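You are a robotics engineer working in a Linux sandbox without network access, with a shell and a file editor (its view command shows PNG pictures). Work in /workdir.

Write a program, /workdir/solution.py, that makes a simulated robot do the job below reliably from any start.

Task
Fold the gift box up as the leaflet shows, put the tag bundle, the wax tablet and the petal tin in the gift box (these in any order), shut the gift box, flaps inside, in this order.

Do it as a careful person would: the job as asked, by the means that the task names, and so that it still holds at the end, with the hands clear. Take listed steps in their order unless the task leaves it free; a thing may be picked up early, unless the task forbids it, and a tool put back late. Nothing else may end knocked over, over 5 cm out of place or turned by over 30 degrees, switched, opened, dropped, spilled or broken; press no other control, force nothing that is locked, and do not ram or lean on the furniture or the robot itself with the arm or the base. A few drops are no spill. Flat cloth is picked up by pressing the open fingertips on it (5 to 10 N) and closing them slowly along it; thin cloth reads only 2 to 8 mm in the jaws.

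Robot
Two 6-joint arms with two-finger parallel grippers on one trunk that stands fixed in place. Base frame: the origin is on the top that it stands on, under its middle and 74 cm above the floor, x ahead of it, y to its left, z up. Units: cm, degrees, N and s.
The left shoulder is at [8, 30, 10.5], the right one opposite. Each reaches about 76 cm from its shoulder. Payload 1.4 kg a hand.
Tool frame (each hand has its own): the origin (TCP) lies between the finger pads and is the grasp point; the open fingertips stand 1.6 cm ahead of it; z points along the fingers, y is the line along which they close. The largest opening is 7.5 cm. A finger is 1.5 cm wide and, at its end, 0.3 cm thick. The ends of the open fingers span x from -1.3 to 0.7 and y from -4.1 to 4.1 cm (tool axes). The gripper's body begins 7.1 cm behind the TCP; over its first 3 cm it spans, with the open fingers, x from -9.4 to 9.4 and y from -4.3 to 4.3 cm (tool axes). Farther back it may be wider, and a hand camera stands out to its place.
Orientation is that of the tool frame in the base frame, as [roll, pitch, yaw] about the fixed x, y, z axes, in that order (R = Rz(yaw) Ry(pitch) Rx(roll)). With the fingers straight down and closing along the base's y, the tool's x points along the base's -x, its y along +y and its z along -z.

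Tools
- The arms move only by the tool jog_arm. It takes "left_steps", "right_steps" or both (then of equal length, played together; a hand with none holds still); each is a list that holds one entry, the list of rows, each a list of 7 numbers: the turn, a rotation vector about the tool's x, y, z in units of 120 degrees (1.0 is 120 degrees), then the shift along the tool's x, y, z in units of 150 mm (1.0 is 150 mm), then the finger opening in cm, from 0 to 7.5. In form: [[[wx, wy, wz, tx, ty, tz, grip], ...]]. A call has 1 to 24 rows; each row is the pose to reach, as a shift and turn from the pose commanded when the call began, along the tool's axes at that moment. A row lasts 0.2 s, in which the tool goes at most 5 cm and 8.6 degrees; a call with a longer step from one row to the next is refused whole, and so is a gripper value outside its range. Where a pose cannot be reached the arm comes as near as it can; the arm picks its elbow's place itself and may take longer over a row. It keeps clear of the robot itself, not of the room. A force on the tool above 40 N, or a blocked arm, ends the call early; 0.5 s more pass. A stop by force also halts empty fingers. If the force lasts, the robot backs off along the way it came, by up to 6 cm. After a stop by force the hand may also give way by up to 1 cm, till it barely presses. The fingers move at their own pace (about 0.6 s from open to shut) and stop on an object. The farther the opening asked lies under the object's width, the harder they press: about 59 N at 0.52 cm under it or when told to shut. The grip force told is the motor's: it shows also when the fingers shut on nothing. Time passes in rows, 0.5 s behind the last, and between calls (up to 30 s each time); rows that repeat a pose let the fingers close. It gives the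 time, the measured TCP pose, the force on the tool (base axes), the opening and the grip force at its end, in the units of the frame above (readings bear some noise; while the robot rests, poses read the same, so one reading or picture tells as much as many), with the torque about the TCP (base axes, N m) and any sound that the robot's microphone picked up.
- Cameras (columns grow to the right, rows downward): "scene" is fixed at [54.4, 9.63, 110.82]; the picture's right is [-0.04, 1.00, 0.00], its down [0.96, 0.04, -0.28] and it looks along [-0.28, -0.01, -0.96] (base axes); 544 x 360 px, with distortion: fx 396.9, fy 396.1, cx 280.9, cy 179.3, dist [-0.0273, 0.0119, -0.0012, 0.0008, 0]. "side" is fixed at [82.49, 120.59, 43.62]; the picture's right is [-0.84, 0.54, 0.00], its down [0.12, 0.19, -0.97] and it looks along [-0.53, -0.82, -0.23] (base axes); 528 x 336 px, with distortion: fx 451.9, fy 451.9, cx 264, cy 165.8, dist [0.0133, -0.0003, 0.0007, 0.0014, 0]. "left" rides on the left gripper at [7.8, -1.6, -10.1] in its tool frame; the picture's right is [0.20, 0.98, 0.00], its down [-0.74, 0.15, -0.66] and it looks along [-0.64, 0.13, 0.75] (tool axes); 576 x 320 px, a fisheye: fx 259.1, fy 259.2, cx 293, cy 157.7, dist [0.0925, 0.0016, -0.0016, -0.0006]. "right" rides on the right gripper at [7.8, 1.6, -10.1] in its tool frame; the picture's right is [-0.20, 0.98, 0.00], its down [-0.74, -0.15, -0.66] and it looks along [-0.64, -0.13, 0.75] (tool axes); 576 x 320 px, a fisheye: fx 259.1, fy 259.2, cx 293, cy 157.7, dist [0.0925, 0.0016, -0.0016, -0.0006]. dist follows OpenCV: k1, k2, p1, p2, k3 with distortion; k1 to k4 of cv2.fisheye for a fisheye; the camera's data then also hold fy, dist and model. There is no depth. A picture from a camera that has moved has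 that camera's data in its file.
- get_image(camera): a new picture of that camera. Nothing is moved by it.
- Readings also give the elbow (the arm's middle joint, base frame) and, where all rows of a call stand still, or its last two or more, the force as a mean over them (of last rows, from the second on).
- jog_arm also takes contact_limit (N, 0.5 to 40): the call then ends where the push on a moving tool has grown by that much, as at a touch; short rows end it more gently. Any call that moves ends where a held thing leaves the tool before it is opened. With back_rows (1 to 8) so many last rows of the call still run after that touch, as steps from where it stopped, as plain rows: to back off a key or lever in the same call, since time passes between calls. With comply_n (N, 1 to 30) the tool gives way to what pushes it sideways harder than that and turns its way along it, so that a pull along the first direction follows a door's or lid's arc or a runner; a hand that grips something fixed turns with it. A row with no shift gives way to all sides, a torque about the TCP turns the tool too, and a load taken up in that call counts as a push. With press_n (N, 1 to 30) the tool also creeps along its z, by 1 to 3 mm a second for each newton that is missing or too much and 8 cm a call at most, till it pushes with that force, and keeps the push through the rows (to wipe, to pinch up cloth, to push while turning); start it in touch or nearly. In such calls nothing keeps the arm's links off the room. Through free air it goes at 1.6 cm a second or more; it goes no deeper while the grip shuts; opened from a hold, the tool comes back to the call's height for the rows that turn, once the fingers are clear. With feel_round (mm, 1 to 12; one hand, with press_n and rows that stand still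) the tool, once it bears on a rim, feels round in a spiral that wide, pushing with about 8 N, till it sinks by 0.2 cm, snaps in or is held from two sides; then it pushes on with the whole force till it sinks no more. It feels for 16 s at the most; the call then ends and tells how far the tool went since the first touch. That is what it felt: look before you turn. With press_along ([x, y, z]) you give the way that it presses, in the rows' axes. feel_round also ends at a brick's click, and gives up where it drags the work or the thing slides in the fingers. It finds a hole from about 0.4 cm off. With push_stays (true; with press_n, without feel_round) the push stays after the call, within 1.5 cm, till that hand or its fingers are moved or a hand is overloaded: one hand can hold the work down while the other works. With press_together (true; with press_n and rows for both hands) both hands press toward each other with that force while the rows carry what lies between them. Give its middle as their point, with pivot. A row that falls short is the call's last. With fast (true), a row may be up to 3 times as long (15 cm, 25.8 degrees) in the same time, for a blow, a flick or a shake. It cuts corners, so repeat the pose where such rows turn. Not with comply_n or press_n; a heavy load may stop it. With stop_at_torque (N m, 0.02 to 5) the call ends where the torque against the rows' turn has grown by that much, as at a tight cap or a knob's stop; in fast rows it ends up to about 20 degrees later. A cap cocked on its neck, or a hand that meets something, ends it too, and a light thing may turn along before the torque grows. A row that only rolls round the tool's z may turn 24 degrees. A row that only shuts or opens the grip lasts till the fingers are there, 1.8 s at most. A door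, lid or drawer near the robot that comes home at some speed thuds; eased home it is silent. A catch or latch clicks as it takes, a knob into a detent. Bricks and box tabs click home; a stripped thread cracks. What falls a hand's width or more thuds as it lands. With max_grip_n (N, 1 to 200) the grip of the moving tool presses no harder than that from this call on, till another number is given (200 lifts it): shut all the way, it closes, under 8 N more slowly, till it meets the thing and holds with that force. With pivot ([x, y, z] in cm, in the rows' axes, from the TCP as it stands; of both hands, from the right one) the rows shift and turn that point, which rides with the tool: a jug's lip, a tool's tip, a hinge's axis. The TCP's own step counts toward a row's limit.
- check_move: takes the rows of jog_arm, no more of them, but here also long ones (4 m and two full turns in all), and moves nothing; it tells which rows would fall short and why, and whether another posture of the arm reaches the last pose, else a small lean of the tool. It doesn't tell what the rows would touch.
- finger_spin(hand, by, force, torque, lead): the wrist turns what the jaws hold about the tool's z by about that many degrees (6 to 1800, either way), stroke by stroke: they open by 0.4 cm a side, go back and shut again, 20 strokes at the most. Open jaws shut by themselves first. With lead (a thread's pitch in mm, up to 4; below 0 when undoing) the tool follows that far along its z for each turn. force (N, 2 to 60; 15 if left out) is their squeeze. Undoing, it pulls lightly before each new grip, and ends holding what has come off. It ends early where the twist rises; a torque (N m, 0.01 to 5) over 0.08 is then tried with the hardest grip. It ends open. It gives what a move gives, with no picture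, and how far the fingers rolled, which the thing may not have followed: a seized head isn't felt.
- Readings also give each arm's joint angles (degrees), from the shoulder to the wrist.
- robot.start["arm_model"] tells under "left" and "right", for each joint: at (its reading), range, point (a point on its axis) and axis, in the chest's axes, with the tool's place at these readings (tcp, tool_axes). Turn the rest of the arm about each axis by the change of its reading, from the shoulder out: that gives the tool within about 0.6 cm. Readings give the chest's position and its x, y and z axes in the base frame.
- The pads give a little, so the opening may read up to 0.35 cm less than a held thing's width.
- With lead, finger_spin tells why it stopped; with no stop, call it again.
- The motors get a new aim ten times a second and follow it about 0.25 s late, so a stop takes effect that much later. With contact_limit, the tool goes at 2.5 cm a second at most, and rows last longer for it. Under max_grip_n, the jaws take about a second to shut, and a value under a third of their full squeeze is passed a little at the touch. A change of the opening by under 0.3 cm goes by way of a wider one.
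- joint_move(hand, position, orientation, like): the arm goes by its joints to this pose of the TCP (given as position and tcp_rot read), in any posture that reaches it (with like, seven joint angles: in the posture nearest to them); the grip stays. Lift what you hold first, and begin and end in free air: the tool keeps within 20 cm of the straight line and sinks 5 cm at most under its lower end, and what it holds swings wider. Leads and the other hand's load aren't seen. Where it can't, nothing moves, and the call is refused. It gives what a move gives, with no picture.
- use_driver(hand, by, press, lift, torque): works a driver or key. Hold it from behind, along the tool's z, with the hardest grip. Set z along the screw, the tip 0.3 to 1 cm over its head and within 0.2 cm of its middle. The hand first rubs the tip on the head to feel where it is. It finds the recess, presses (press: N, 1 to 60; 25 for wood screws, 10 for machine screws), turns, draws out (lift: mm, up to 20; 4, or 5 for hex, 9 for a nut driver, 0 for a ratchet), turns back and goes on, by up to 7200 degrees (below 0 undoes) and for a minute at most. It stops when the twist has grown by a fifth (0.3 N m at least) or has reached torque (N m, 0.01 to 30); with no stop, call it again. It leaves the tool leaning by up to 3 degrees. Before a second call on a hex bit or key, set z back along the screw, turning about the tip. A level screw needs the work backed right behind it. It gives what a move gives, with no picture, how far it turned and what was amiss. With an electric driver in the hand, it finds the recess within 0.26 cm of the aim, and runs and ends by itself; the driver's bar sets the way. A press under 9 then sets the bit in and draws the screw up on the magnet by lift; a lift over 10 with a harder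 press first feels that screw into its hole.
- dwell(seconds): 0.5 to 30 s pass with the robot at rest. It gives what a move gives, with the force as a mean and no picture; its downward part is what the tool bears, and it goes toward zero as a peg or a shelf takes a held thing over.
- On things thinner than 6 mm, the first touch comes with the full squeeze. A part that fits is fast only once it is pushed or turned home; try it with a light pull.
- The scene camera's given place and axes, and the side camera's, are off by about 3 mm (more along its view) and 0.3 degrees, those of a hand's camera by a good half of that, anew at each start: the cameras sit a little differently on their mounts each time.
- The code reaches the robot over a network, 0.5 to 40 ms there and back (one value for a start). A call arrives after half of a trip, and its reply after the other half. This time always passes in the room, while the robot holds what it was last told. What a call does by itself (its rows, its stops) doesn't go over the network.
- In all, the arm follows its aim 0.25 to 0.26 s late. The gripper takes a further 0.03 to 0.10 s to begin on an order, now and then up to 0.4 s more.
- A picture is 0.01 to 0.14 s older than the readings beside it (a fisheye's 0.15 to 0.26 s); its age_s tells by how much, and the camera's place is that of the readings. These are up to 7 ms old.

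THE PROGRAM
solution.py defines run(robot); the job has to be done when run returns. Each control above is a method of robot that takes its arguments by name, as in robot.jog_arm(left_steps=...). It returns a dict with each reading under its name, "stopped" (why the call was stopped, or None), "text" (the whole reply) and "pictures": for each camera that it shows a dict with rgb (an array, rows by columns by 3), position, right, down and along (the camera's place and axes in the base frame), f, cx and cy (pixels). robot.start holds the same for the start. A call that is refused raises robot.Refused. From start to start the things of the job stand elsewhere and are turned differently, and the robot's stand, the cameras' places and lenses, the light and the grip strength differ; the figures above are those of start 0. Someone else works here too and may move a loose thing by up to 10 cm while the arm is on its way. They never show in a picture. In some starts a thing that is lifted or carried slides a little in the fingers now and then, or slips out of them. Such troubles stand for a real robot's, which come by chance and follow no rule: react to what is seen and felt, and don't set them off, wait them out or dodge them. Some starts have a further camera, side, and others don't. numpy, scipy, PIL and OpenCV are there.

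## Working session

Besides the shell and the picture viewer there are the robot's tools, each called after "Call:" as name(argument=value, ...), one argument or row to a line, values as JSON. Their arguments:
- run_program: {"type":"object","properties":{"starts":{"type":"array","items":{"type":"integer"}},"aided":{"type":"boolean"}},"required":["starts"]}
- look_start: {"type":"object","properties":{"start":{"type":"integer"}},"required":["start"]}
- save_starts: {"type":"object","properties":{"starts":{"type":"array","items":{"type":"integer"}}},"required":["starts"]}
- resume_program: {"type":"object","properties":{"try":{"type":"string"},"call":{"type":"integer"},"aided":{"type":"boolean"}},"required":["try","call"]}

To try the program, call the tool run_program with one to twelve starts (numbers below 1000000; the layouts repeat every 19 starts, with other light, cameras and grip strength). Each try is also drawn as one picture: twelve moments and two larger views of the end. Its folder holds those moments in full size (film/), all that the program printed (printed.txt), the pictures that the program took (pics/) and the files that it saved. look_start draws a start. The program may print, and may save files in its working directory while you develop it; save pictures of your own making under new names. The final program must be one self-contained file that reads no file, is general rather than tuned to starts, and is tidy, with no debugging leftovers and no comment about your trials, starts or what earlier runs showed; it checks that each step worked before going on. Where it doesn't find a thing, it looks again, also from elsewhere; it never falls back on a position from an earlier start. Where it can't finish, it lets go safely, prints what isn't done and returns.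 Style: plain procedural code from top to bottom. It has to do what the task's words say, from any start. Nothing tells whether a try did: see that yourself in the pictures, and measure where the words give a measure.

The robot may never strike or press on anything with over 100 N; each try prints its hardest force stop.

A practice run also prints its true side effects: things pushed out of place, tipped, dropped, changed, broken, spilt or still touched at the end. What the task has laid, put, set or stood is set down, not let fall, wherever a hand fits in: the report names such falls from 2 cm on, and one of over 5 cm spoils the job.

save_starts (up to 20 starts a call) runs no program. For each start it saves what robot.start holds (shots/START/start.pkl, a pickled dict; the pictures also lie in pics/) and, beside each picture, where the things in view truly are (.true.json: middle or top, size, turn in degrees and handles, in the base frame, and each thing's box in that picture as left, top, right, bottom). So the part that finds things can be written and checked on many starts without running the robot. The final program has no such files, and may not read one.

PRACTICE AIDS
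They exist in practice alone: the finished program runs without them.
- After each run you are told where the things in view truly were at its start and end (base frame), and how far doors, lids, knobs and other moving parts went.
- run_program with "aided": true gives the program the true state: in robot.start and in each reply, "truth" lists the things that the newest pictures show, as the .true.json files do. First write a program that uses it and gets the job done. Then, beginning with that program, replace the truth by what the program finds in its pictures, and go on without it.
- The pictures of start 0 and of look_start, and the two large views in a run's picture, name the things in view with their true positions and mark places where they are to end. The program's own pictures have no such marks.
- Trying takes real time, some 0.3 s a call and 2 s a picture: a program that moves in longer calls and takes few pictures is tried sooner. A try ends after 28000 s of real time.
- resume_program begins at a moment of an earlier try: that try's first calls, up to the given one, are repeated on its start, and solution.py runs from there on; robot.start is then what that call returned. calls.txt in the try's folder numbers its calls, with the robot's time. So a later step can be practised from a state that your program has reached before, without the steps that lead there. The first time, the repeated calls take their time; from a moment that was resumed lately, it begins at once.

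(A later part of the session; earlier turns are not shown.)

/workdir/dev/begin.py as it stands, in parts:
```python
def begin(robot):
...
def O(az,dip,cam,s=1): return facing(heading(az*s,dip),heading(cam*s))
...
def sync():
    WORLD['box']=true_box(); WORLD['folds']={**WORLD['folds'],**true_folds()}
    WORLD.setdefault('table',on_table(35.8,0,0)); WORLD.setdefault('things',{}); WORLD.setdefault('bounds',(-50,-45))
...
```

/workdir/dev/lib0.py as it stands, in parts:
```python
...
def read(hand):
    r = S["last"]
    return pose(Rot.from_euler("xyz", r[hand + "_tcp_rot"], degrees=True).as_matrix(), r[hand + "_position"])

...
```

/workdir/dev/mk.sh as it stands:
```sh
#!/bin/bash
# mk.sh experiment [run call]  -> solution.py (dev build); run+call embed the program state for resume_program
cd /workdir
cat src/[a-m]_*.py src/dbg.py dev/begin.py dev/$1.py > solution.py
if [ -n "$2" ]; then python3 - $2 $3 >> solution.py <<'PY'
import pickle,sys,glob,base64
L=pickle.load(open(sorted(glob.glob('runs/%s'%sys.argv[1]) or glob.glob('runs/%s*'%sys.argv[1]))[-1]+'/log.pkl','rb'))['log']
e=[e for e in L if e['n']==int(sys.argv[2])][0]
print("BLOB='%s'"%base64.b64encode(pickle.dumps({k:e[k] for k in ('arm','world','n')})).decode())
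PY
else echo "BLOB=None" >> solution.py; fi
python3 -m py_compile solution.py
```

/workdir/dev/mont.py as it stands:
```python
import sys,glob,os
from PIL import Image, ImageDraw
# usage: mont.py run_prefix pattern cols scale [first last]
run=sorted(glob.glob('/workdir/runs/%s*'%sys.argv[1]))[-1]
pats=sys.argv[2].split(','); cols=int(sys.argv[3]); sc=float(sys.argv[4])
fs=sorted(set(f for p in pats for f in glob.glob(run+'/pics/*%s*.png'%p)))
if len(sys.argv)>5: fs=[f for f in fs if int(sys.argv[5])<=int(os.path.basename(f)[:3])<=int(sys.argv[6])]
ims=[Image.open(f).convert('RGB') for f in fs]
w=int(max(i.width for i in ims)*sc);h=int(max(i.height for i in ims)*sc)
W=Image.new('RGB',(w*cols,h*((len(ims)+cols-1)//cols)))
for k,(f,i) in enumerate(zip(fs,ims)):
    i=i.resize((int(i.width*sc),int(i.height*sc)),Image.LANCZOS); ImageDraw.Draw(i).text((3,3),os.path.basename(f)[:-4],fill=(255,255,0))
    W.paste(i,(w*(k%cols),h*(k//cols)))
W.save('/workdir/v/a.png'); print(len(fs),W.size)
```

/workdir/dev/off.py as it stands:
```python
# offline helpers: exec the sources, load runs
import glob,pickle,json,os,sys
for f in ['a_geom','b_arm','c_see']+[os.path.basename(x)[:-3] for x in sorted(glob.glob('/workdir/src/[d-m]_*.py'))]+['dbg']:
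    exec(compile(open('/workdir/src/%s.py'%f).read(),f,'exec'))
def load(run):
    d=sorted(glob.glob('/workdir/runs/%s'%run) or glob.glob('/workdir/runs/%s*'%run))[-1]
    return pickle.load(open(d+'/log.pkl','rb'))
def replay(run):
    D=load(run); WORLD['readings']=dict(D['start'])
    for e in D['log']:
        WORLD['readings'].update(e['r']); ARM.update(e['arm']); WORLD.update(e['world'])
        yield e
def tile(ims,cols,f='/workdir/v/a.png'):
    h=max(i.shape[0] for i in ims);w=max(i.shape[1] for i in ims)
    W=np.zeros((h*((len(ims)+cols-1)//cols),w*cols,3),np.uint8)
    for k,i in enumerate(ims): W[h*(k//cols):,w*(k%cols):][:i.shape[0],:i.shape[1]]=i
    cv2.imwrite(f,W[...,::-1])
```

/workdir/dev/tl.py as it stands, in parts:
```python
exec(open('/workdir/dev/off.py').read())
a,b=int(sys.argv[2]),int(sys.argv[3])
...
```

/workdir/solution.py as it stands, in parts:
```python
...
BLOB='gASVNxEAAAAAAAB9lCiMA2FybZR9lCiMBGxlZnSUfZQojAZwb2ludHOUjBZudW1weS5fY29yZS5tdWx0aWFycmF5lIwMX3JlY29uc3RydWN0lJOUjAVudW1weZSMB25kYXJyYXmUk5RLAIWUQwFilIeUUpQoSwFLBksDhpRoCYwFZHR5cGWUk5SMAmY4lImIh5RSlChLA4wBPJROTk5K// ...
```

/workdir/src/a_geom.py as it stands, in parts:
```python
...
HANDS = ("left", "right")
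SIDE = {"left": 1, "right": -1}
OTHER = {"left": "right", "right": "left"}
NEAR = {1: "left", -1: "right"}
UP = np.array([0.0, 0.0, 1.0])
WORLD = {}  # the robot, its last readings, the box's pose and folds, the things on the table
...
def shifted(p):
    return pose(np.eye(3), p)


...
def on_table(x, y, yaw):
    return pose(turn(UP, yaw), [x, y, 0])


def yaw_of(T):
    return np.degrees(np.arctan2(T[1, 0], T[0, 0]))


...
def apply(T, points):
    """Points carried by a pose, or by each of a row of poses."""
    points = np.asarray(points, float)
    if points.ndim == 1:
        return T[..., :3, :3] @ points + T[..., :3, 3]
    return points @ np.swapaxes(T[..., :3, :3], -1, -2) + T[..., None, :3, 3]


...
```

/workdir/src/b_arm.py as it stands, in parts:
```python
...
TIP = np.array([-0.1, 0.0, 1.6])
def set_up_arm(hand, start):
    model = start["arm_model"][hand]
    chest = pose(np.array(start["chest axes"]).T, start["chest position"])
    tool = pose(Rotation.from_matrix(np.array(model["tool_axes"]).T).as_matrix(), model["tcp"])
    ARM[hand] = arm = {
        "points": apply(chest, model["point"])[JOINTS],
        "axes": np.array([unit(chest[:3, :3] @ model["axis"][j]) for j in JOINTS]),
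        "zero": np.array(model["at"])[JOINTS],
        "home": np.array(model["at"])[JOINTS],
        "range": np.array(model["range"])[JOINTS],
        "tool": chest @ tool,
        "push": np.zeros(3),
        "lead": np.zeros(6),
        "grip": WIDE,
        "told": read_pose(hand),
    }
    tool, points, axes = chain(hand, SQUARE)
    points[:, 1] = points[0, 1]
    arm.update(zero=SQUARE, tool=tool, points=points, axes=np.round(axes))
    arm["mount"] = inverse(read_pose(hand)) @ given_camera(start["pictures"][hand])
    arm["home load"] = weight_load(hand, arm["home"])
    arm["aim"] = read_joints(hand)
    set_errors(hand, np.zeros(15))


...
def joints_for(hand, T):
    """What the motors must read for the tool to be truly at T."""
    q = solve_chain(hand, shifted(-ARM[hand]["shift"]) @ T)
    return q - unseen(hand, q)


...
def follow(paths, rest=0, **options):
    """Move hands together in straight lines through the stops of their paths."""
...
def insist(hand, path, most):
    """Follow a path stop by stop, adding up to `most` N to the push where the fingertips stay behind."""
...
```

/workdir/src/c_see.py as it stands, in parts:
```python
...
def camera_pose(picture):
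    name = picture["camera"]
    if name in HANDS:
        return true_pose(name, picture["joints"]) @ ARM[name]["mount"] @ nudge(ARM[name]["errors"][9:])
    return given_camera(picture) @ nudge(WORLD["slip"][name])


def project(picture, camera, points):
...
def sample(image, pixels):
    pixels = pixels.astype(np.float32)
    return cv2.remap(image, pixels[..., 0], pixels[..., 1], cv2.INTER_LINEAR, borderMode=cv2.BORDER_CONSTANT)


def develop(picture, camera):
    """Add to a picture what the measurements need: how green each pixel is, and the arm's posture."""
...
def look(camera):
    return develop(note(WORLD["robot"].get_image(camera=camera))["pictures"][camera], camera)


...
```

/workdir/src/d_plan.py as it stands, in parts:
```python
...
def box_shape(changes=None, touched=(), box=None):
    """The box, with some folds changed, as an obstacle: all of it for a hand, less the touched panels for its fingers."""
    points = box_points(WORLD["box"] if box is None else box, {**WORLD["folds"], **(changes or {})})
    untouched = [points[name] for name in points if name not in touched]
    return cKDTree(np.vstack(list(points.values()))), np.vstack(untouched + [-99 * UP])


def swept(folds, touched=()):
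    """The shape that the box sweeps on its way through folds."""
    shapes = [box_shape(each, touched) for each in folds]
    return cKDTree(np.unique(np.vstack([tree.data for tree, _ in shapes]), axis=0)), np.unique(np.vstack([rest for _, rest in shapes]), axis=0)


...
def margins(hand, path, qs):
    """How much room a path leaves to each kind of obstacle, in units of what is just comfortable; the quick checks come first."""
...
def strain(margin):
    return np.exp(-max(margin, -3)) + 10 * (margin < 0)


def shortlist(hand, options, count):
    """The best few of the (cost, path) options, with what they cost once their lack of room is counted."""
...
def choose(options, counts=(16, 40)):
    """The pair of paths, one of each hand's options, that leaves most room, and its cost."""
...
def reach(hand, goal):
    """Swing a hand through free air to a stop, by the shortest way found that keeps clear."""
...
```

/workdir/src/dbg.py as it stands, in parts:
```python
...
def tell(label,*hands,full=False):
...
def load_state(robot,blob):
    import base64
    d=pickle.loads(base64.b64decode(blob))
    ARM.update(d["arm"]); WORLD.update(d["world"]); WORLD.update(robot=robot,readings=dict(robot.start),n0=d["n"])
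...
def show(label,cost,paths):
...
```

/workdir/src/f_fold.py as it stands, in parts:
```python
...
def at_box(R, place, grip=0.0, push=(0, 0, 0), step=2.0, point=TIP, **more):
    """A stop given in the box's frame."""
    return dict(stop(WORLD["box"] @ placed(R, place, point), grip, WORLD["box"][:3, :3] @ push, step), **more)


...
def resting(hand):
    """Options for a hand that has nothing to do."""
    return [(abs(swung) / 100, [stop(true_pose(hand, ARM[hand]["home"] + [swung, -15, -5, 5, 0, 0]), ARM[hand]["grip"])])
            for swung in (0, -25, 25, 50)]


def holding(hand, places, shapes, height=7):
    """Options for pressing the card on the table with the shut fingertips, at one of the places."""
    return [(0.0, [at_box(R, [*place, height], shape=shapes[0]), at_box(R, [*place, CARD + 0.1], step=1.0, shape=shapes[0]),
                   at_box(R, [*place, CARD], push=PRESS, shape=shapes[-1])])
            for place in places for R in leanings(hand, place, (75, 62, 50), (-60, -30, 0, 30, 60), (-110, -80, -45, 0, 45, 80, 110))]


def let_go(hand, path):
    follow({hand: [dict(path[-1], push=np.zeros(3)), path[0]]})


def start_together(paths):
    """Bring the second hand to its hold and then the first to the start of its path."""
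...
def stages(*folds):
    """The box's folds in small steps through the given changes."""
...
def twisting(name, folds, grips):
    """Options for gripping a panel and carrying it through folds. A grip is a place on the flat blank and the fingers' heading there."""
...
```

Call:
resume_program(
  try="021_start0",
  call=177,
  aided=true,
)

```text
start 0: the program ran to its end; ended at 593 s after 47 calls; force stops 0; side effects: none; picture: runs/026_start0/film.png
truly, at the start (base frame, cm): gift box middle [18.3, 0.5, 0.2], turned 89.0 degrees; tag bundle middle [12.6, -19.4, 0.8], turned -97.0 degrees; gift box inside top [18.2, 0.5, 0.3], turned 89.0 degrees; wax tablet middle [27.2, -32.1, 0.8], turned 33.0 degrees; petal tin middle [31.2, 24.4, 0.9], turned -63.0 degrees; gift box right front ear middle [27.2, 11.7, 0.2], turned to -0.0 degrees (shut 90.0, open 0.0); gift box left front ear middle [26.8, -10.9, 0.2], turned to -0.0 degrees (shut 90.0, open 0.0); gift box right side middle [18.5, 11.8, 0.2], turned to 0.0 degrees (shut 90.0, open 0.0); gift box left side middle [18.1, -10.8, 0.2], turned to 0.0 degrees (shut 90.0, open 0.0); gift box inner wall middle [31.7, 0.3, 0.2], turned to 0.0 degrees (shut 90.0, open 0.0); gift box wall top middle [29.2, 0.3, 0.2], turned to -0.0 degrees (shut 90.0, open 0.0); gift box front wall middle [26.8, 0.4, 0.2], turned to -0.0 degrees (shut 90.0, open 0.0); gift box right back ear middle [10.2, 12.0, 0.2], turned to 0.0 degrees (shut 90.0, open 0.0); gift box left back ear middle [9.8, -10.6, 0.2], turned to 0.0 degrees (shut 90.0, open 0.0); gift box back wall middle [9.9, 0.7, 0.2], turned to -0.0 degrees (shut 90.0, open 0.0); gift box right lid wing middle [1.9, 11.1, 0.2], turned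 to 0.0 degrees (shut 90.0, open 0.0)
truly, at the end (base frame, cm): gift box middle [33.8, -0.9, 0.2], turned 87.0 degrees; tag bundle middle [12.6, -19.4, 0.8], turned -97.0 degrees; gift box inside top [33.7, -0.9, 0.3], turned 87.0 degrees; wax tablet middle [27.2, -32.1, 0.8], turned 33.0 degrees; petal tin middle [31.2, 24.4, 0.9], turned -63.0 degrees; gift box left side middle [33.4, -10.3, 2.3], turned to 82.5 degrees (shut 90.0, open 0.0); gift box left front ear middle [39.7, -7.9, 2.6], turned to 83.2 degrees (shut 90.0, open 0.0); gift box right side middle [34.3, 8.5, 2.3], turned to 82.8 degrees (shut 90.0, open 0.0); gift box left back ear middle [27.0, -7.6, 2.6], turned to 76.7 degrees (shut 90.0, open 0.0); gift box right front ear middle [40.4, 5.6, 2.6], turned to 81.9 degrees (shut 90.0, open 0.0); gift box right back ear middle [27.4, 6.6, 2.6], turned to 68.4 degrees (shut 90.0, open 0.0); gift box inner wall middle [40.8, -1.2, 5.6], turned to 32.3 degrees (shut 90.0, open 0.0); gift box wall top middle [42.6, -1.3, 3.9], turned to 55.5 degrees (shut 90.0, open 0.0); gift box front wall middle [41.4, -1.2, 1.9], turned to 52.9 degrees (shut 90.0, open 0.0); gift box left lid wing middle [16.8, -10.4, 0.2], turned to 0.1 degrees (shut 90.0, open 0.0); gift box right lid wing middle [17.7, 10.2, 0.2], turned to 0.3 degrees (shut 90.0, open 0.0)
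truly, parts that move: gift box right front ear turns from 90 (shut) to 0 (open) degrees: -0 at the start, -0 to 105.5 on the way, 81.9 at the end; gift box left front ear turns from 90 (shut) to 0 (open) degrees: -0 at the start, -0 to 104 on the way, 83.2 at the end; gift box right side turns from 90 (shut) to 0 (open) degrees: 0 at the start, 0 to 90.2 on the way, 82.8 at the end; gift box left side turns from 90 (shut) to 0 (open) degrees: 0 at the start, 0 to 90.4 on the way, 82.5 at the end; gift box inner wall turns from 90 (shut) to 0 (open) degrees: 0 at the start, 0 to 60.1 on the way, 32.3 at the end; gift box wall top turns from 90 (shut) to 0 (open) degrees: -0 at the start, -0 to 98.7 on the way, 55.5 at the end; gift box front wall turns from 90 (shut) to 0 (open) degrees: -0 at the start, -0 to 92.2 on the way, 52.9 at the end; gift box right back ear turns from 90 (shut) to 0 (open) degrees: 0 at the start, 0 to 76.4 on the way, 68.4 at the end
4 0.8) F(5 1 6) w0.18
[184]   i [ 1.  0. -2.]: FE+=87 FE-=88 FW=83 WT=13 IW=12 | r tip(5.9 -1.6 7.2) d(0.1 0.3 0.8) F(3 2 9) w0.18
[185]   i [ 1.  0. -2.]: BE-=77 WT=24 IW=18 | r tip(5.1 -1.6 6.8) d(-0.0 0.3 0.7) F(2 2 10) w0.18
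[186]   i [ 1. -0. -2.]: box(0.1 -0.1 0.2) FE+=86 FE-=86 FW=78 WT=47 | r tip(4.6 -1.5 6.1) d(0.1 0.4 0.4) F(1 1 10) w0.18
[187]   i [ 0. -1. -2.]: box(0.1 -0.1 -0.0) FE+=83 FE-=84 S+=75 FW=71 WT=58 | r tip(5.0 -1.5 5.9) d(-0.0 0.3 0.2) F(1 1 9) w0.18
[188]   i [ 0. -1. -1.]: box(0.1 -0.1 -0.0) FE+=81 S+=76 FW=64 WT=70 IW=16 | r tip(5.4 -1.5 5.5) d(-0.1 0.3 0.0) F(1 1 10) w0.18
[189]   i [ 1. -1. -1.]: box(0.1 -0.1 -0.0) BE+=75 S+=79 FW=58 WT=78 | r tip(5.8 -1.7 5.2) d(-0.2 0.2 0.0) F(-1 3 10) w0.18
[192] back: box(0.1 -0.4 -0.8) FE+=77 BE+=68 S+=80 S-=79 FW=46 WT=52 IW=7 | r tip(8.6 -1.6 6.2) d(0.7 -0.2 0.4) F(-5 -4 -0) w0.18
[195] off: box(0.0 -0.3 -0.2) FE+=79 FE-=83 BE+=68 BE-=77 S+=79 S-=79 FW=53 WT=47 IW=6
PLAN roll 1.03 | r az90 dip54 cam-90 | l az-16 dip50 cam81 | gap 3.5
[201]   i [-1. -0.  1.]: FE+=82 S+=77 FW=64 WT=49 | r tip(9.9 -0.1 6.6) d(0.6 -0.1 -0.2) F(9 3 2) w5.00
[202]   i [-1. -0.  1.]: FE+=86 FE-=86 FW=78 WT=55 | r tip(8.0 0.1 6.5) d(0.1 0.1 -0.1) F(8 3 3) w5.00
[203]   i [-1. -0.  1.]: FE+=98 FE-=97 S+=78 S-=80 FW=87 WT=57 IW=8 | r tip(6.9 0.1 6.1) d(0.3 0.1 0.1) F(8 2 3) w5.00
[204]   i [-2.  0. -0.]: FE+=106 FE-=104 S+=81 S-=82 FW=92 WT=60 IW=10 | r tip(6.2 0.1 5.7) d(0.7 0.1 0.5) F(9 1 6) w4.98
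[205]   i [-2.  1. -2.]: S+=83 S-=83 WT=63 IW=17 | r tip(5.8 0.1 5.2) d(0.6 0.1 0.9) F(6 -1 12) w4.35
[207]   i [ 0.  1. -3.]: FE+=101 FE-=101 S+=89 S-=89 FW=91 WT=82 IW=15 | r tip(5.5 0.1 4.4) d(0.4 0.1 1.0) F(2 -2 11) w3.52
[208]   i [ 1.  2. -5.]: FE+=91 FE-=93 S+=90 S-=90 WT=98 IW=18 | r tip(5.3 0.1 3.6) d(0.1 0.1 0.9) F(1 -2 12) w2.77
[209]   i [ 1.  3. -7.]: IW=29 | r tip(5.5 0.0 3.5) d(0.0 0.0 1.3) F(-4 -5 13) w1.99
[210]   i [ 1.  3. -7.]: FE+=90 FE-=90 FW=90 WT=98 IW=58 | r tip(5.8 0.1 3.3) d(0.1 0.1 1.4) F(-6 -6 14) w1.27
[212] pinch: FE+=90 FE-=90 BE+=68 BE-=77 S+=90 S-=90 FW=90 WT=97 IW=59 | r tip(5.8 0.2 3.4) d(0.1 0.2 1.5) F(0 -2 10) w1.21
[214] wiggle: IW=60 | r tip(5.9 0.1 3.4) d(-0.2 0.2 1.5) F(-7 -7 6) w1.20
[215] wiggle: | r tip(5.8 0.2 3.5) d(0.5 0.2 1.6) F(8 -1 8) w1.20
[216] wiggle: | r tip(5.9 0.1 3.4) d(0.1 0.2 1.5) F(-0 -5 9) w1.20
[217] open: S+=89 S-=89 FW=88 WT=93 IW=48 | r tip(5.5 0.4 2.6) d(-0.3 0.4 0.7) F(1 -1 5) w3.04
[220] off: FE+=82 FE-=83 BE+=68 BE-=77 S+=83 S-=82 FW=53 WT=56 IW=32
```

```bash
cd /workdir && cat > dev/e14.py <<'E'
sh=lambda p,d,**k: dict(p,pose=shifted(WORLD['box'][:3,:3]@d)@p['pose'],push=np.zeros(3),**k)
def main(robot):
    load_state(robot,BLOB); sync(); roll()
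def roll():
    F=stages({},{'front':90,'top':70,'inner':12},{'top':90,'inner':90})
    shape=box_shape(touched=['inner','top','front',('front ear',1),('front ear',-1)])
    # inner tip u,z, opening, push u,z
    way=[(9.5,10,5,0,0),(9.5,7,5,0,0),(6.8,6.9,5,-1,0),(4.4,6.8,5,-2,0),(3.0,6.0,5,-3,-2),(2.6,4.9,5,-2,-6),(2.7,3.8,4.6,0,-8),(3.0,2.8,3.7,0,-9),(3.6,1.9,3.0,0,-9),(4.2,1.4,2.3,0,-6),(4.7,1.2,1.7,0,-3)]
    plans=[]
    for s in (1,-1):
      h=NEAR[s]; o=OTHER[h]; opts=[]
      for lean in (0,12,24,36):
       for v in (0,2):
        R=O(-90,90-lean,90,s)
        path=[at_box(R,[u,v*s,z],g,(a,0,b),.8,TIP-R[0]*g/2,shape=shape) for u,z,g,a,b in way]
        path+=[at_box(R,[5.9,v*s,z],g,shape=shape) for z,g in ((1.3,0),(1.3,3),(9,3))]
        opts.append((lean/100+v/10,path))
      hold=holding(o,[(u,v*s) for u in (-3,-1) for v in (-2,-5)],[box_shape(touched=['floor']),swept(F,['floor'])])
      plans.append(choose({h:opts,o:hold},(16,200)))
    paths=show('roll',*min(plans,key=lambda p:p[0])); h,o=paths; p=paths[h]
    start_together(paths); follow({h:p[1:3]}); insist(h,p[3:-3],6); look(h)
    e=p[-3]; follow({h:[e]},rest=3); tell('pinch',h,full=True); look(h)
    follow({h:p[-2:-1]},rest=2); tell('open',h); look(h)
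    follow({h:p[-1:]}); let_go(o,paths[o]); tell('off',full=True); sync()
    for h in HANDS: reach(h,resting(h)[0][1][0])
    look('scene'); look('side')
E
dev/mk.sh e14 026 195 && time python3 dev/dry.py 026 195
```

```text
PLAN roll 1.85 | r az90 dip66 cam-90 palm 0.6 | l az-16 dip50 cam81 | gap 2.7
real	0m3.022s
user	0m3.075s
sys	0m0.136s
```

Call:
resume_program(
  try="026_start0",
  call=195,
  aided=true,
)

```text
start 0: the program ran to its end; ended at 587 s after 24 calls; force stops 0; side effects: none; picture: runs/027_start0/film.png
truly, at the start (base frame, cm): gift box middle [18.3, 0.5, 0.2], turned 89.0 degrees; tag bundle middle [12.6, -19.4, 0.8], turned -97.0 degrees; gift box inside top [18.2, 0.5, 0.3], turned 89.0 degrees; wax tablet middle [27.2, -32.1, 0.8], turned 33.0 degrees; petal tin middle [31.2, 24.4, 0.9], turned -63.0 degrees; gift box right front ear middle [27.2, 11.7, 0.2], turned to -0.0 degrees (shut 90.0, open 0.0); gift box left front ear middle [26.8, -10.9, 0.2], turned to -0.0 degrees (shut 90.0, open 0.0); gift box right side middle [18.5, 11.8, 0.2], turned to 0.0 degrees (shut 90.0, open 0.0); gift box left side middle [18.1, -10.8, 0.2], turned to 0.0 degrees (shut 90.0, open 0.0); gift box inner wall middle [31.7, 0.3, 0.2], turned to 0.0 degrees (shut 90.0, open 0.0); gift box wall top middle [29.2, 0.3, 0.2], turned to -0.0 degrees (shut 90.0, open 0.0); gift box front wall middle [26.8, 0.4, 0.2], turned to -0.0 degrees (shut 90.0, open 0.0); gift box right back ear middle [10.2, 12.0, 0.2], turned to 0.0 degrees (shut 90.0, open 0.0); gift box left back ear middle [9.8, -10.6, 0.2], turned to 0.0 degrees (shut 90.0, open 0.0); gift box back wall middle [9.9, 0.7, 0.2], turned to -0.0 degrees (shut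 90.0, open 0.0); gift box right lid wing middle [1.9, 11.1, 0.2], turned to 0.0 degrees (shut 90.0, open 0.0)
truly, at the end (base frame, cm): gift box middle [33.8, -0.9, 0.2], turned 87.0 degrees; tag bundle middle [12.6, -19.4, 0.8], turned -97.0 degrees; gift box inside top [33.6, -0.9, 0.3], turned 87.0 degrees; wax tablet middle [27.2, -32.1, 0.8], turned 33.0 degrees; petal tin middle [31.2, 24.4, 0.9], turned -63.0 degrees; gift box left side middle [33.3, -10.3, 2.3], turned to 82.9 degrees (shut 90.0, open 0.0); gift box left front ear middle [39.7, -8.0, 2.6], turned to 83.1 degrees (shut 90.0, open 0.0); gift box right side middle [34.3, 8.5, 2.3], turned to 83.2 degrees (shut 90.0, open 0.0); gift box left back ear middle [27.0, -7.6, 2.6], turned to 76.7 degrees (shut 90.0, open 0.0); gift box right front ear middle [40.4, 5.5, 2.6], turned to 82.2 degrees (shut 90.0, open 0.0); gift box right back ear middle [27.4, 6.6, 2.5], turned to 68.4 degrees (shut 90.0, open 0.0); gift box inner wall middle [40.4, -1.3, 4.8], turned to 57.1 degrees (shut 90.0, open 0.0); gift box wall top middle [42.5, -1.4, 3.9], turned to 54.8 degrees (shut 90.0, open 0.0); gift box front wall middle [41.4, -1.3, 1.9], turned to 53.1 degrees (shut 90.0, open 0.0); gift box right lid wing middle [17.8, 10.2, 0.2], turned to 0.3 degrees (shut 90.0, open 0.0); gift box left lid wing middle [16.7, -10.3, 0.2], turned to 0.1 degrees (shut 90.0, open 0.0)
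truly, parts that move: gift box right front ear turns from 90 (shut) to 0 (open) degrees: -0 at the start, -0 to 104.6 on the way, 82.2 at the end; gift box left front ear turns from 90 (shut) to 0 (open) degrees: -0 at the start, -0 to 104.2 on the way, 83.1 at the end; gift box right side turns from 90 (shut) to 0 (open) degrees: 0 at the start, 0 to 90.2 on the way, 83.2 at the end; gift box left side turns from 90 (shut) to 0 (open) degrees: 0 at the start, 0 to 90.4 on the way, 82.9 at the end; gift box inner wall turns from 90 (shut) to 0 (open) degrees: 0 at the start, 0 to 111.1 on the way, 57.1 at the end; gift box wall top turns from 90 (shut) to 0 (open) degrees: -0 at the start, -0 to 98.6 on the way, 54.8 at the end; gift box front wall turns from 90 (shut) to 0 (open) degrees: -0 at the start, -0 to 92.2 on the way, 53.1 at the end; gift box right back ear turns from 90 (shut) to 0 (open) degrees: 0 at the start, 0 to 76.4 on the way, 68.4 at the end
PLAN roll 1.85 | r az90 dip66 cam-90 palm 0.6 | l az-16 dip50 cam81 | gap 2.7
[201]   i [ 0. -0.  1.]: FE+=97 FE-=96 BE+=68 BE-=77 S+=78 S-=79 FW=87 WT=54 IW=7 | r tip(6.5 -0.1 6.5) d(-0.3 -0.1 -0.3) F(8 4 4) w4.97
[202]   i [ 0. -0.  1.]: FE+=104 FE-=104 S+=81 S-=81 FW=92 WT=58 IW=10 | r tip(5.6 -0.0 5.9) d(0.1 -0.1 -0.1) F(9 3 4) w4.97
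[203]   i [-0.  1. -1.]: WT=59 IW=17 | r tip(5.4 -0.1 5.4) d(0.4 -0.1 0.5) F(8 3 9) w4.97
[204]   i [-1.  0.  2.]: FE+=91 FE-=92 S+=90 S-=90 FW=91 WT=98 IW=21 | r tip(4.9 -0.2 2.7) d(-0.0 -0.2 -1.1) F(1 0 6) w4.63
[205]   i [-1.  0.  3.]: FE-=91 IW=27 | r tip(4.5 -0.2 2.3) d(-0.3 -0.2 -0.5) F(6 2 7) w3.73
[206]   i [-1.  1.  3.]: FE-=90 IW=43 | r tip(5.0 -0.3 1.8) d(0.0 -0.3 -0.0) F(1 1 9) w2.90
[207]   i [-1.  1.  3.]: FE+=90 IW=57 | r tip(5.4 -0.1 1.7) d(0.1 -0.1 0.3) F(-5 -5 4) w2.21
[208]   i [-0.  1.  1.]: S+=89 S-=89 WT=87 IW=73 | r tip(5.4 -0.0 1.8) d(-0.0 -0.0 0.6) F(-6 -7 1) w1.86
[210] pinch: FE+=90 FE-=90 BE+=68 BE-=77 S+=88 S-=88 FW=90 WT=69 IW=111 | r tip(6.1 -0.1 1.9) d(0.3 -0.2 0.6) F(-4 -4 2) w0.85
[212] open: FW=88 WT=71 IW=86 | r tip(5.8 0.2 1.7) d(-0.0 0.1 0.4) F(-4 -3 3) w3.04
[215] off: FE+=82 FE-=83 BE+=68 BE-=77 S+=83 S-=83 FW=53 WT=55 IW=57
```

```bash
cd /workdir && python3 dev/mont.py 027 right 3 1 240 300
```

```text
3 (1728, 320)
```

View /workdir/v/a.png

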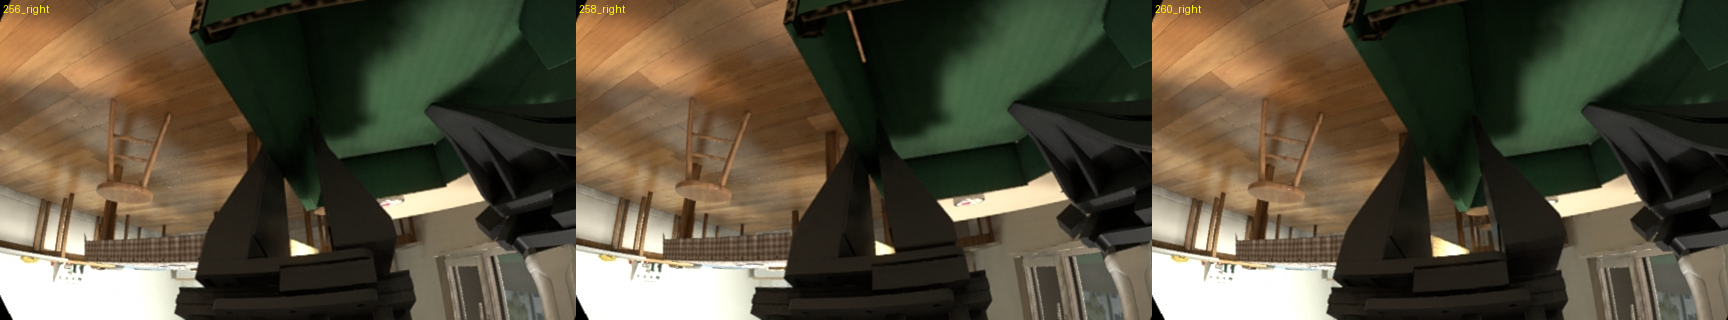

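```bash
cd /workdir && cat > /tmp/t1.py <<'E'
exec(open('/workdir/dev/off.py').read())
P=[]
for e in replay('014'):
    for c,p in e['r'].get('pictures',{}).items():
        if c in HANDS: P.append((c,p))
    if e['n']==28: break
ims=[]
for c,p in P:
    p=develop(p,c)
    v,u=np.meshgrid(np.arange(-10,10,.04),np.arange(3,16.5,.04))
    im=sample(p['rgb'],project(p,camera_pose(p),apply(WORLD['box'],np.stack([u,v,0*u+.3],-1)))).copy()
    im=np.clip(im*1.5,0,255).astype(np.uint8)
    for k in range(4,17): cv2.line(im,(240,int((k-3)*25)),(260,int((k-3)*25)),(255,255,0)); cv2.putText(im,str(k),(262,int((k-3)*25)+4),0,.4,(255,255,0))
    ims.append(im)
print(len(ims)); tile([ims[i] for i in (0,4,6)],3)
E
python3 /tmp/t1.py
```

```text
12
```

View /workdir/v/a.png

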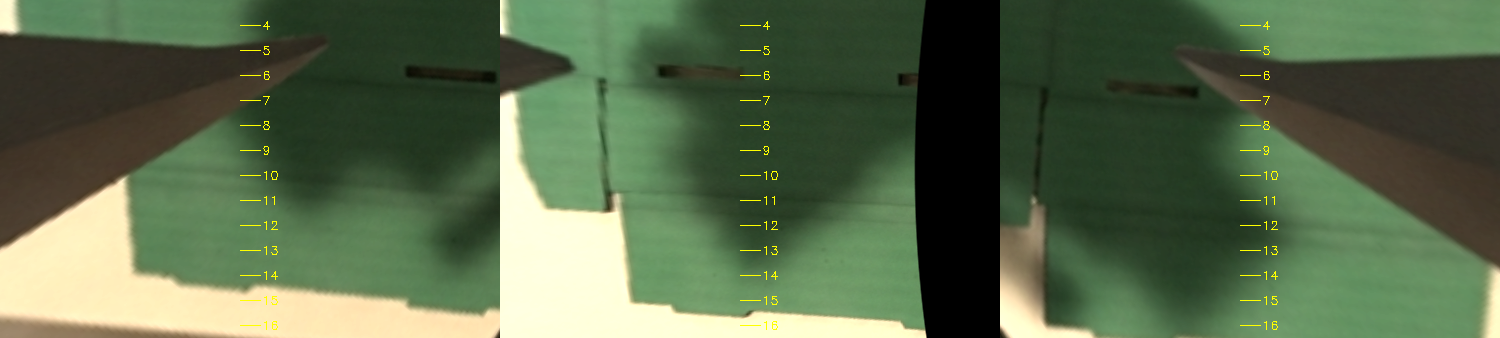

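```bash
cd /workdir && python3 - <<'E'
s=open('dev/e14.py').read()
s=s.replace("((1.3,0),(1.3,3),(9,3))","((1.2,0.85),(1.3,3),(9,3))")
s=s.replace("e=p[-3]; follow({h:[e]},rest=3); tell('pinch',h,full=True); look(h)","""e=p[-3]; follow({h:[dict(e,push=-6*UP)]},rest=3); tell('pinch',h,full=True); look(h)
    for d,f in ((0,14),(-.3,20),(.3,20),(0,25)):
        follow({h:[dict(sh(e,[d,0,0]),push=-f*UP)]},rest=2); tell('down',h)""")
open('dev/e14.py','w').write(s)
E
dev/mk.sh e14 026 195
```

```text
(no output)
```

Call:
resume_program(
  try="026_start0",
  call=195,
  aided=true,
)

```text
start 0: the program ran to its end; ended at 592 s after 28 calls; force stops 0; side effects: none; picture: runs/028_start0/film.png
truly, at the start (base frame, cm): gift box middle [18.3, 0.5, 0.2], turned 89.0 degrees; tag bundle middle [12.6, -19.4, 0.8], turned -97.0 degrees; gift box inside top [18.2, 0.5, 0.3], turned 89.0 degrees; wax tablet middle [27.2, -32.1, 0.8], turned 33.0 degrees; petal tin middle [31.2, 24.4, 0.9], turned -63.0 degrees; gift box right front ear middle [27.2, 11.7, 0.2], turned to -0.0 degrees (shut 90.0, open 0.0); gift box left front ear middle [26.8, -10.9, 0.2], turned to -0.0 degrees (shut 90.0, open 0.0); gift box right side middle [18.5, 11.8, 0.2], turned to 0.0 degrees (shut 90.0, open 0.0); gift box left side middle [18.1, -10.8, 0.2], turned to 0.0 degrees (shut 90.0, open 0.0); gift box inner wall middle [31.7, 0.3, 0.2], turned to 0.0 degrees (shut 90.0, open 0.0); gift box wall top middle [29.2, 0.3, 0.2], turned to -0.0 degrees (shut 90.0, open 0.0); gift box front wall middle [26.8, 0.4, 0.2], turned to -0.0 degrees (shut 90.0, open 0.0); gift box right back ear middle [10.2, 12.0, 0.2], turned to 0.0 degrees (shut 90.0, open 0.0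); gift box left back ear middle [9.8, -10.6, 0.2], turned to 0.0 degrees (shut 90.0, open 0.0); gift box back wall middle [9.9, 0.7, 0.2], turned to -0.0 degrees (shut 90.0, open 0.0); gift box right lid wing middle [1.9, 11.1, 0.2], turned to 0.0 degrees (shut 90.0, open 0.0)
truly, at the end (base frame, cm): gift box middle [33.7, -0.9, 0.2], turned 87.0 degrees; tag bundle middle [12.6, -19.4, 0.8], turned -97.0 degrees; gift box inside top [33.6, -0.9, 0.3], turned 87.0 degrees; wax tablet middle [27.2, -32.1, 0.8], turned 33.0 degrees; petal tin middle [31.2, 24.4, 0.9], turned -63.0 degrees; gift box left side middle [33.2, -10.1, 2.3], turned to 88.7 degrees (shut 90.0, open 0.0); gift box left front ear middle [39.3, -7.7, 2.4], turned to 89.5 degrees (shut 90.0, open 0.0); gift box right side middle [34.3, 8.2, 2.3], turned to 88.7 degrees (shut 90.0, open 0.0); gift box left back ear middle [26.9, -7.4, 2.3], turned to 76.7 degrees (shut 90.0, open 0.0); gift box right front ear middle [40.0, 5.2, 2.4], turned to 89.5 degrees (shut 90.0, open 0.0); gift box right back ear middle [27.3, 6.4, 2.3], turned to 68.4 degrees (shut 90.0, open 0.0); gift box wall top middle [39.7, -1.3, 4.5], turned to 82.7 degrees (shut 90.0, open 0.0); gift box inner wall middle [39.3, -1.2, 2.4], turned to 96.2 degrees (shut 90.0, open 0.0); gift box front wall middle [40.0, -1.3, 2.3], turned to 89.3 degrees (shut 90.0, open 0.0); gift box right lid wing middle [17.8, 10.2, 0.2], turned to 0.3 degrees (shut 90.0, open 0.0); gift box left lid wing middle [16.6, -10.3, 0.2], turned to 0.1 degrees (shut 90.0, open 0.0)
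truly, parts that move: gift box right front ear turns from 90 (shut) to 0 (open) degrees: -0 at the start, -0 to 105 on the way, 89.5 at the end; gift box left front ear turns from 90 (shut) to 0 (open) degrees: -0 at the start, -0 to 104.7 on the way, 89.5 at the end; gift box right side turns from 90 (shut) to 0 (open) degrees: 0 at the start, 0 to 90.3 on the way, 88.7 at the end; gift box left side turns from 90 (shut) to 0 (open) degrees: 0 at the start, 0 to 90.5 on the way, 88.7 at the end; gift box inner wall turns from 90 (shut) to 0 (open) degrees: 0 at the start, 0 to 100.9 on the way, 96.2 at the end; gift box wall top turns from 90 (shut) to 0 (open) degrees: -0 at the start, -0 to 99 on the way, 82.7 at the end; gift box front wall turns from 90 (shut) to 0 (open) degrees: -0 at the start, -0 to 92.3 on the way, 89.3 at the end; gift box right back ear turns from 90 (shut) to 0 (open) degrees: 0 at the start, 0 to 68.4 on the way, 68.4 at the end
PLAN roll 1.85 | r az90 dip66 cam-90 palm 0.6 | l az-16 dip50 cam81 | gap 2.7
[201]   i [-0. -0.  1.]: FE+=95 FE-=94 BE+=68 BE-=77 S+=78 S-=79 FW=86 WT=54 IW=6 | r tip(6.8 -0.1 6.5) d(-0.1 -0.1 -0.3) F(8 4 2) w4.97
[202]   i [-0. -0.  1.]: FE+=104 FE-=104 S+=81 S-=81 FW=92 WT=57 IW=10 | r tip(5.6 -0.0 6.0) d(0.1 -0.0 -0.0) F(9 2 4) w4.96
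[203]   i [-0.  1. -1.]: S+=82 S-=82 WT=59 IW=18 | r tip(5.4 -0.1 5.4) d(0.3 -0.1 0.5) F(7 1 8) w4.96
[204]   i [-1.  0.  2.]: FE+=92 FE-=93 S+=90 S-=90 FW=91 WT=98 IW=20 | r tip(5.0 -0.3 2.8) d(-0.0 -0.3 -1.0) F(2 1 7) w4.61
[205]   i [-1.  0.  3.]: FE+=91 FE-=92 WT=99 IW=36 | r tip(4.8 -0.3 2.2) d(-0.1 -0.3 -0.6) F(9 2 4) w3.13
[206]   i [-1.  1.  4.]: FE-=91 WT=98 IW=41 | r tip(4.8 -0.4 1.6) d(-0.2 -0.4 -0.3) F(2 -1 7) w3.32
[207]   i [-1.  1.  3.]: IW=57 | r tip(5.4 -0.3 1.5) d(0.0 -0.3 0.1) F(-7 -7 2) w2.24
[208]   i [-0.  2.  2.]: S+=89 S-=89 WT=86 IW=74 | r tip(5.5 -0.2 1.6) d(-0.0 -0.2 0.4) F(-5 -5 1) w1.86
[210] pinch: FE+=90 FE-=90 BE+=68 BE-=77 S+=88 S-=88 FW=90 WT=80 IW=101 | r tip(6.0 -0.3 1.5) d(0.1 -0.4 0.3) F(-4 -4 6) w0.94
   [212] heard: click, click
[212] down: WT=82 IW=98 | r tip(5.9 -0.4 0.4) d(-0.0 -0.4 -0.8) F(2 -0 13) w0.95
[213] down: | r tip(5.7 -0.5 0.0) d(0.2 -0.6 -1.2) F(5 1 14) w0.94
[214] down: | r tip(6.0 -0.7 0.0) d(-0.2 -0.8 -1.2) F(-3 -1 10) w0.93
[215] down: | r tip(5.8 -0.6 -0.1) d(-0.2 -0.7 -1.2) F(4 2 18) w0.93
[216] open: IW=96 | r tip(6.0 0.1 0.9) d(0.1 -0.0 -0.4) F(-1 -1 -3) w2.98
[219] off: FE+=90 FE-=90 BE+=68 BE-=77 S+=89 S-=89 FW=89 WT=83 IW=96
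```

```bash
cd /workdir && cat > /tmp/t1.py <<'E'
exec(open('/workdir/dev/off.py').read())
exec(open('/workdir/dev/begin.py').read())
for e in replay('028'):
    if e['n']==221: break
sync(); print(WORLD['box'][:3,3],WORLD['folds'])
def sw(l,h,opts):
    b=shortlist(h,opts,1)
    if b:
        try: show(l,b[0][0],{h:b[0][1]})
        except AssertionError: pass
    else: print(l,'none')
h='left'; s=1
for box in (on_table(33.5,0,0),on_table(28,0,0),on_table(28,-8,0),on_table(28,0,30),on_table(28,-5,30),on_table(28,0,-20)):
 WORLD['box']=box; print('BOX',box[:2,3],yaw_of(box))
 for back,lid in ((52,0),(52,20),(52,40)):
  WORLD['folds'].update(back=back,lid=lid); WORLD['folds'].update({('wing',1):0,('wing',-1):0})
  n=('wing',s)
  sw('wing %d'%lid,h,twisting(n,stages({n:15},{n:140},{n:80}),[(abs(b)/100,(-18,10.9*s),b) for b in (-45,-30,-15,0,15)]))
  WORLD['folds'].update({('wing',1):82,('wing',-1):82})
  n='flap'
  sw('flap %d'%lid,h,twisting(n,stages({n:15},{n:135},{n:80}),[(abs(b)/100,(-24.2,5.2*s),(-90+b)*s) for b in (-15,0,10,20,30,45)]))
E
python3 /tmp/t1.py
```

```text
[33.75 -0.94  0.  ] {('front ear', -1): 89.5, ('side', -1): 88.7, ('front ear', 1): 89.5, ('side', 1): 88.7, ('back ear', 1): 68.4, ('back ear', -1): 76.7, ('wing', 1): 0.3, 'front': 89.3, 'top': 82.7, ('wing', -1): 0.1, 'inner': 96.2, 'back': 0.1, 'lid': -0.1}
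BOX [33.5  0. ] 0.0
PLAN wing 0 13.04 | l az-25 dip53 cam-111 joints -0.6 palm 0.5 fingers 1.0
flap 0 none
PLAN wing 20 12.60 | l az-47 dip70 cam-109 joints -0.4 palm 0.5 fingers 1.0
PLAN flap 20 17.50 | l az-90 dip0 cam0 joints 0.0 walls 0.7 fingers -1.8
wing 40 none
flap 40 none
BOX [28.  0.] 0.0
wing 0 none
flap 0 none
PLAN wing 20 12.57 | l az-47 dip70 cam-109 joints -0.3 palm 0.5 fingers 1.0
flap 20 none
PLAN wing 40 18.58 | l az-112 dip74 cam-104 joints -2.0 palm 0.5 fingers 1.0
flap 40 none
BOX [28. -8.] 0.0
PLAN wing 0 24.76 | l az-48 dip50 cam-120 joints -2.6 palm 1.1
flap 0 none
PLAN wing 20 18.03 | l az-47 dip70 cam-109 joints -1.9 palm 0.5 fingers 1.0
PLAN flap 20 17.14 | l az-90 dip0 cam0 joints 0.1 fingers -1.8
wing 40 none
flap 40 none
BOX [28.  0.] 29.999999999999996
wing 0 none
flap 0 none
wing 20 none
flap 20 none
wing 40 none
flap 40 none
BOX [28. -5.] 29.999999999999996
wing 0 none
flap 0 none
wing 20 none
flap 20 none
wing 40 none
flap 40 none
BOX [28.  0.] -20.0
PLAN wing 0 2.52 | l az-48 dip50 cam-120 joints 0.4 walls 0.0 palm 1.1
flap 0 none
PLAN wing 20 12.59 | l az-47 dip70 cam-109 joints -0.3 palm 0.5 fingers 1.0
flap 20 none
wing 40 none
flap 40 none
```

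```bash
cd /workdir && cat > /tmp/t2.py <<'E'
exec(open('/tmp/t1.py').read().split("h='left'")[0])
def det(l,h,opts):
    R=[]
    for c,p in opts:
        qs=joints_for(h,np.array([x['pose'] for x in p])); m=dict(margins(h,p,qs)); R.append((sum(strain(v) for v in m.values())-min(m['joints'],0),c,m,qs))
    for t,c,m,qs in sorted(R,key=lambda r:r[0])[:1]:
        k=np.abs(qs[:,5]-qs[1,5]).argmax()
        print(l,h[0],'%.1f b=%g'%(t,c),' '.join('%s %.1f'%kv for kv in m.items() if kv[1]<1),qs[1].astype(int),qs[k].astype(int))
s=1
for box in (on_table(33.5,0,0),on_table(30,-10,0),on_table(30,0,-30)):
 WORLD['box']=box; print('BOX',box[:2,3],yaw_of(box))
 for back,lid in ((52,0),(52,30)):
  WORLD['folds'].update(back=back,lid=lid); WORLD['folds'].update({('wing',1):0,('wing',-1):0})
  n=('wing',s)
  for h in HANDS: det('wing %d'%lid,h,twisting(n,stages({n:28},{n:140},{n:80}),[(b,(-18,10.9*s),b) for b in (-45,-30,-15,0,15)]))
  WORLD['folds'].update({('wing',1):82,('wing',-1):82})
  n='flap'
  for h in HANDS: t=SIDE[h]; det('flap %d'%lid,h,twisting(n,stages({n:25},{n:135},{n:80}),[(b,(-24.2,5.2*t),(-90+b)*t) for b in (-15,0,10,20,30,45,60,90)]))
E
python3 /tmp/t2.py | tail -n +2
```

```text
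BOX [33.5  0. ] 0.0
wing 0 l 1.4 b=-15 palm 0.5 fingers 1.0 [ 48 -36 139  51 102 100] [ 68  10  98  77 119  21]
wing 0 r 33.7 b=0 joints -2.1 palm 0.7 fingers -1.1 [ 84  39  58  75 128  24] [ 81  13  95  62 127 132]
flap 0 l 51.1 b=60 joints -7.9 itself 0.7 palm -0.7 fingers 0.7 [ 64 -20 117  57  87 -29] [ 30  61  77 149  30 -98]
flap 0 r 49.5 b=60 joints -6.5 palm -0.7 fingers 0.7 [ 72 -23 117  51  92 -17] [ 32  56  87 137  28 -93]
wing 30 l 16.9 b=-15 joints -1.5 palm 0.5 fingers 1.0 [ 26  -5 113  71  78  86] [50 28 71 96 95  0]
wing 30 r 39.5 b=15 joints -0.9 palm 0.4 fingers -2.7 [69 30 64 65 99  9] [ 67  32  61  89 111 123]
flap 30 l 30.3 b=0 joints -1.2 fingers -1.8 [ 17 -17 156 -43  16  15] [ 15  19 159 -82  14 125]
flap 30 r 34.7 b=0 joints -1.9 fingers -1.8 [ 19 -26 160 -45  19  21] [ 16  15 165 -91  16 131]
BOX [ 30. -10.] 0.0
wing 0 l 17.5 b=-15 joints -1.6 palm 0.5 fingers 1.0 [ 72 -16 128  50 113 123] [ 78  32  68  91 119  32]
wing 0 r 17.7 b=-15 joints -1.5 itself 0.8 palm 0.4 fingers 1.0 [ 84  29  75  85 121  34] [ 75 -19 126  52 113 121]
flap 0 l 16.7 b=0 joints 0.2 fingers -1.8 [ 62 -22 165 -47  61 -14] [ 45  14 163 -81  44  95]
flap 0 r 47.7 b=90 joints -5.4 palm -0.7 [ 81 -16 110  83 103  -4] [ 34  51  97 129  56 -90]
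wing 30 l 26.3 b=0 joints -0.8 palm 0.7 fingers -1.1 [ 56   5  98  77  96 116] [63 28 67 86 96 11]
wing 30 r 24.8 b=0 joints -0.1 palm 0.7 fingers -1.1 [68 21 78 76 97 10] [ 57   0 102  71  97 111]
flap 30 l 30.3 b=0 joints -1.2 fingers -1.8 [ 43 -11 152 -45  42  15] [ 38  21 155 -80  37 125]
flap 30 r 51.7 b=30 joints -4.4 itself 0.3 palm 0.8 fingers -1.8 [-12 -13 135  92  36  73] [ -9  38 139 120  39 104]
BOX [30.  0.] -29.999999999999996
wing 0 l 1.2 b=-15 palm 0.5 fingers 1.0 [ 12 -25 133  51  67  43] [ 62 -13 122  58 114 -19]
wing 0 r 100.9 b=0 joints -13.0 table 0.1 itself -0.6 palm -2.3 fingers -2.7 [  84  123  -99  174  124 -117] [ 83 124 -99 172 124  -7]
flap 0 l 49.6 b=10 joints -4.5 fingers -1.6 [  2  25 124 104  26   4] [  4  35 121 122  35  93]
flap 0 r 35.7 b=60 joints -4.8 fingers 0.7 [ 89   2  95  58 115  25] [  41   36  148 -124   13  126]
wing 30 l 14.4 b=0 joints 0.1 palm 0.7 fingers -1.1 [ 26   0 104  73  89  57] [ 47   5  98  74  91 -34]
wing 30 r 84.3 b=-45 joints -13.2 table -0.8 itself -1.7 palm -1.1 [ 58 130 -99 189  78  28] [ 50   6 115  24  64 139]
flap 30 l 51.3 b=0 joints -5.6 fingers -1.7 [  8  38 112 125  21  15] [  7  31 113 130  22 125]
flap 30 r 65.6 b=0 joints -2.0 walls -11.4 fingers -1.8 [ 73 -45 166 -31 103  21] [  60    7  184 -102   90  131]
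```

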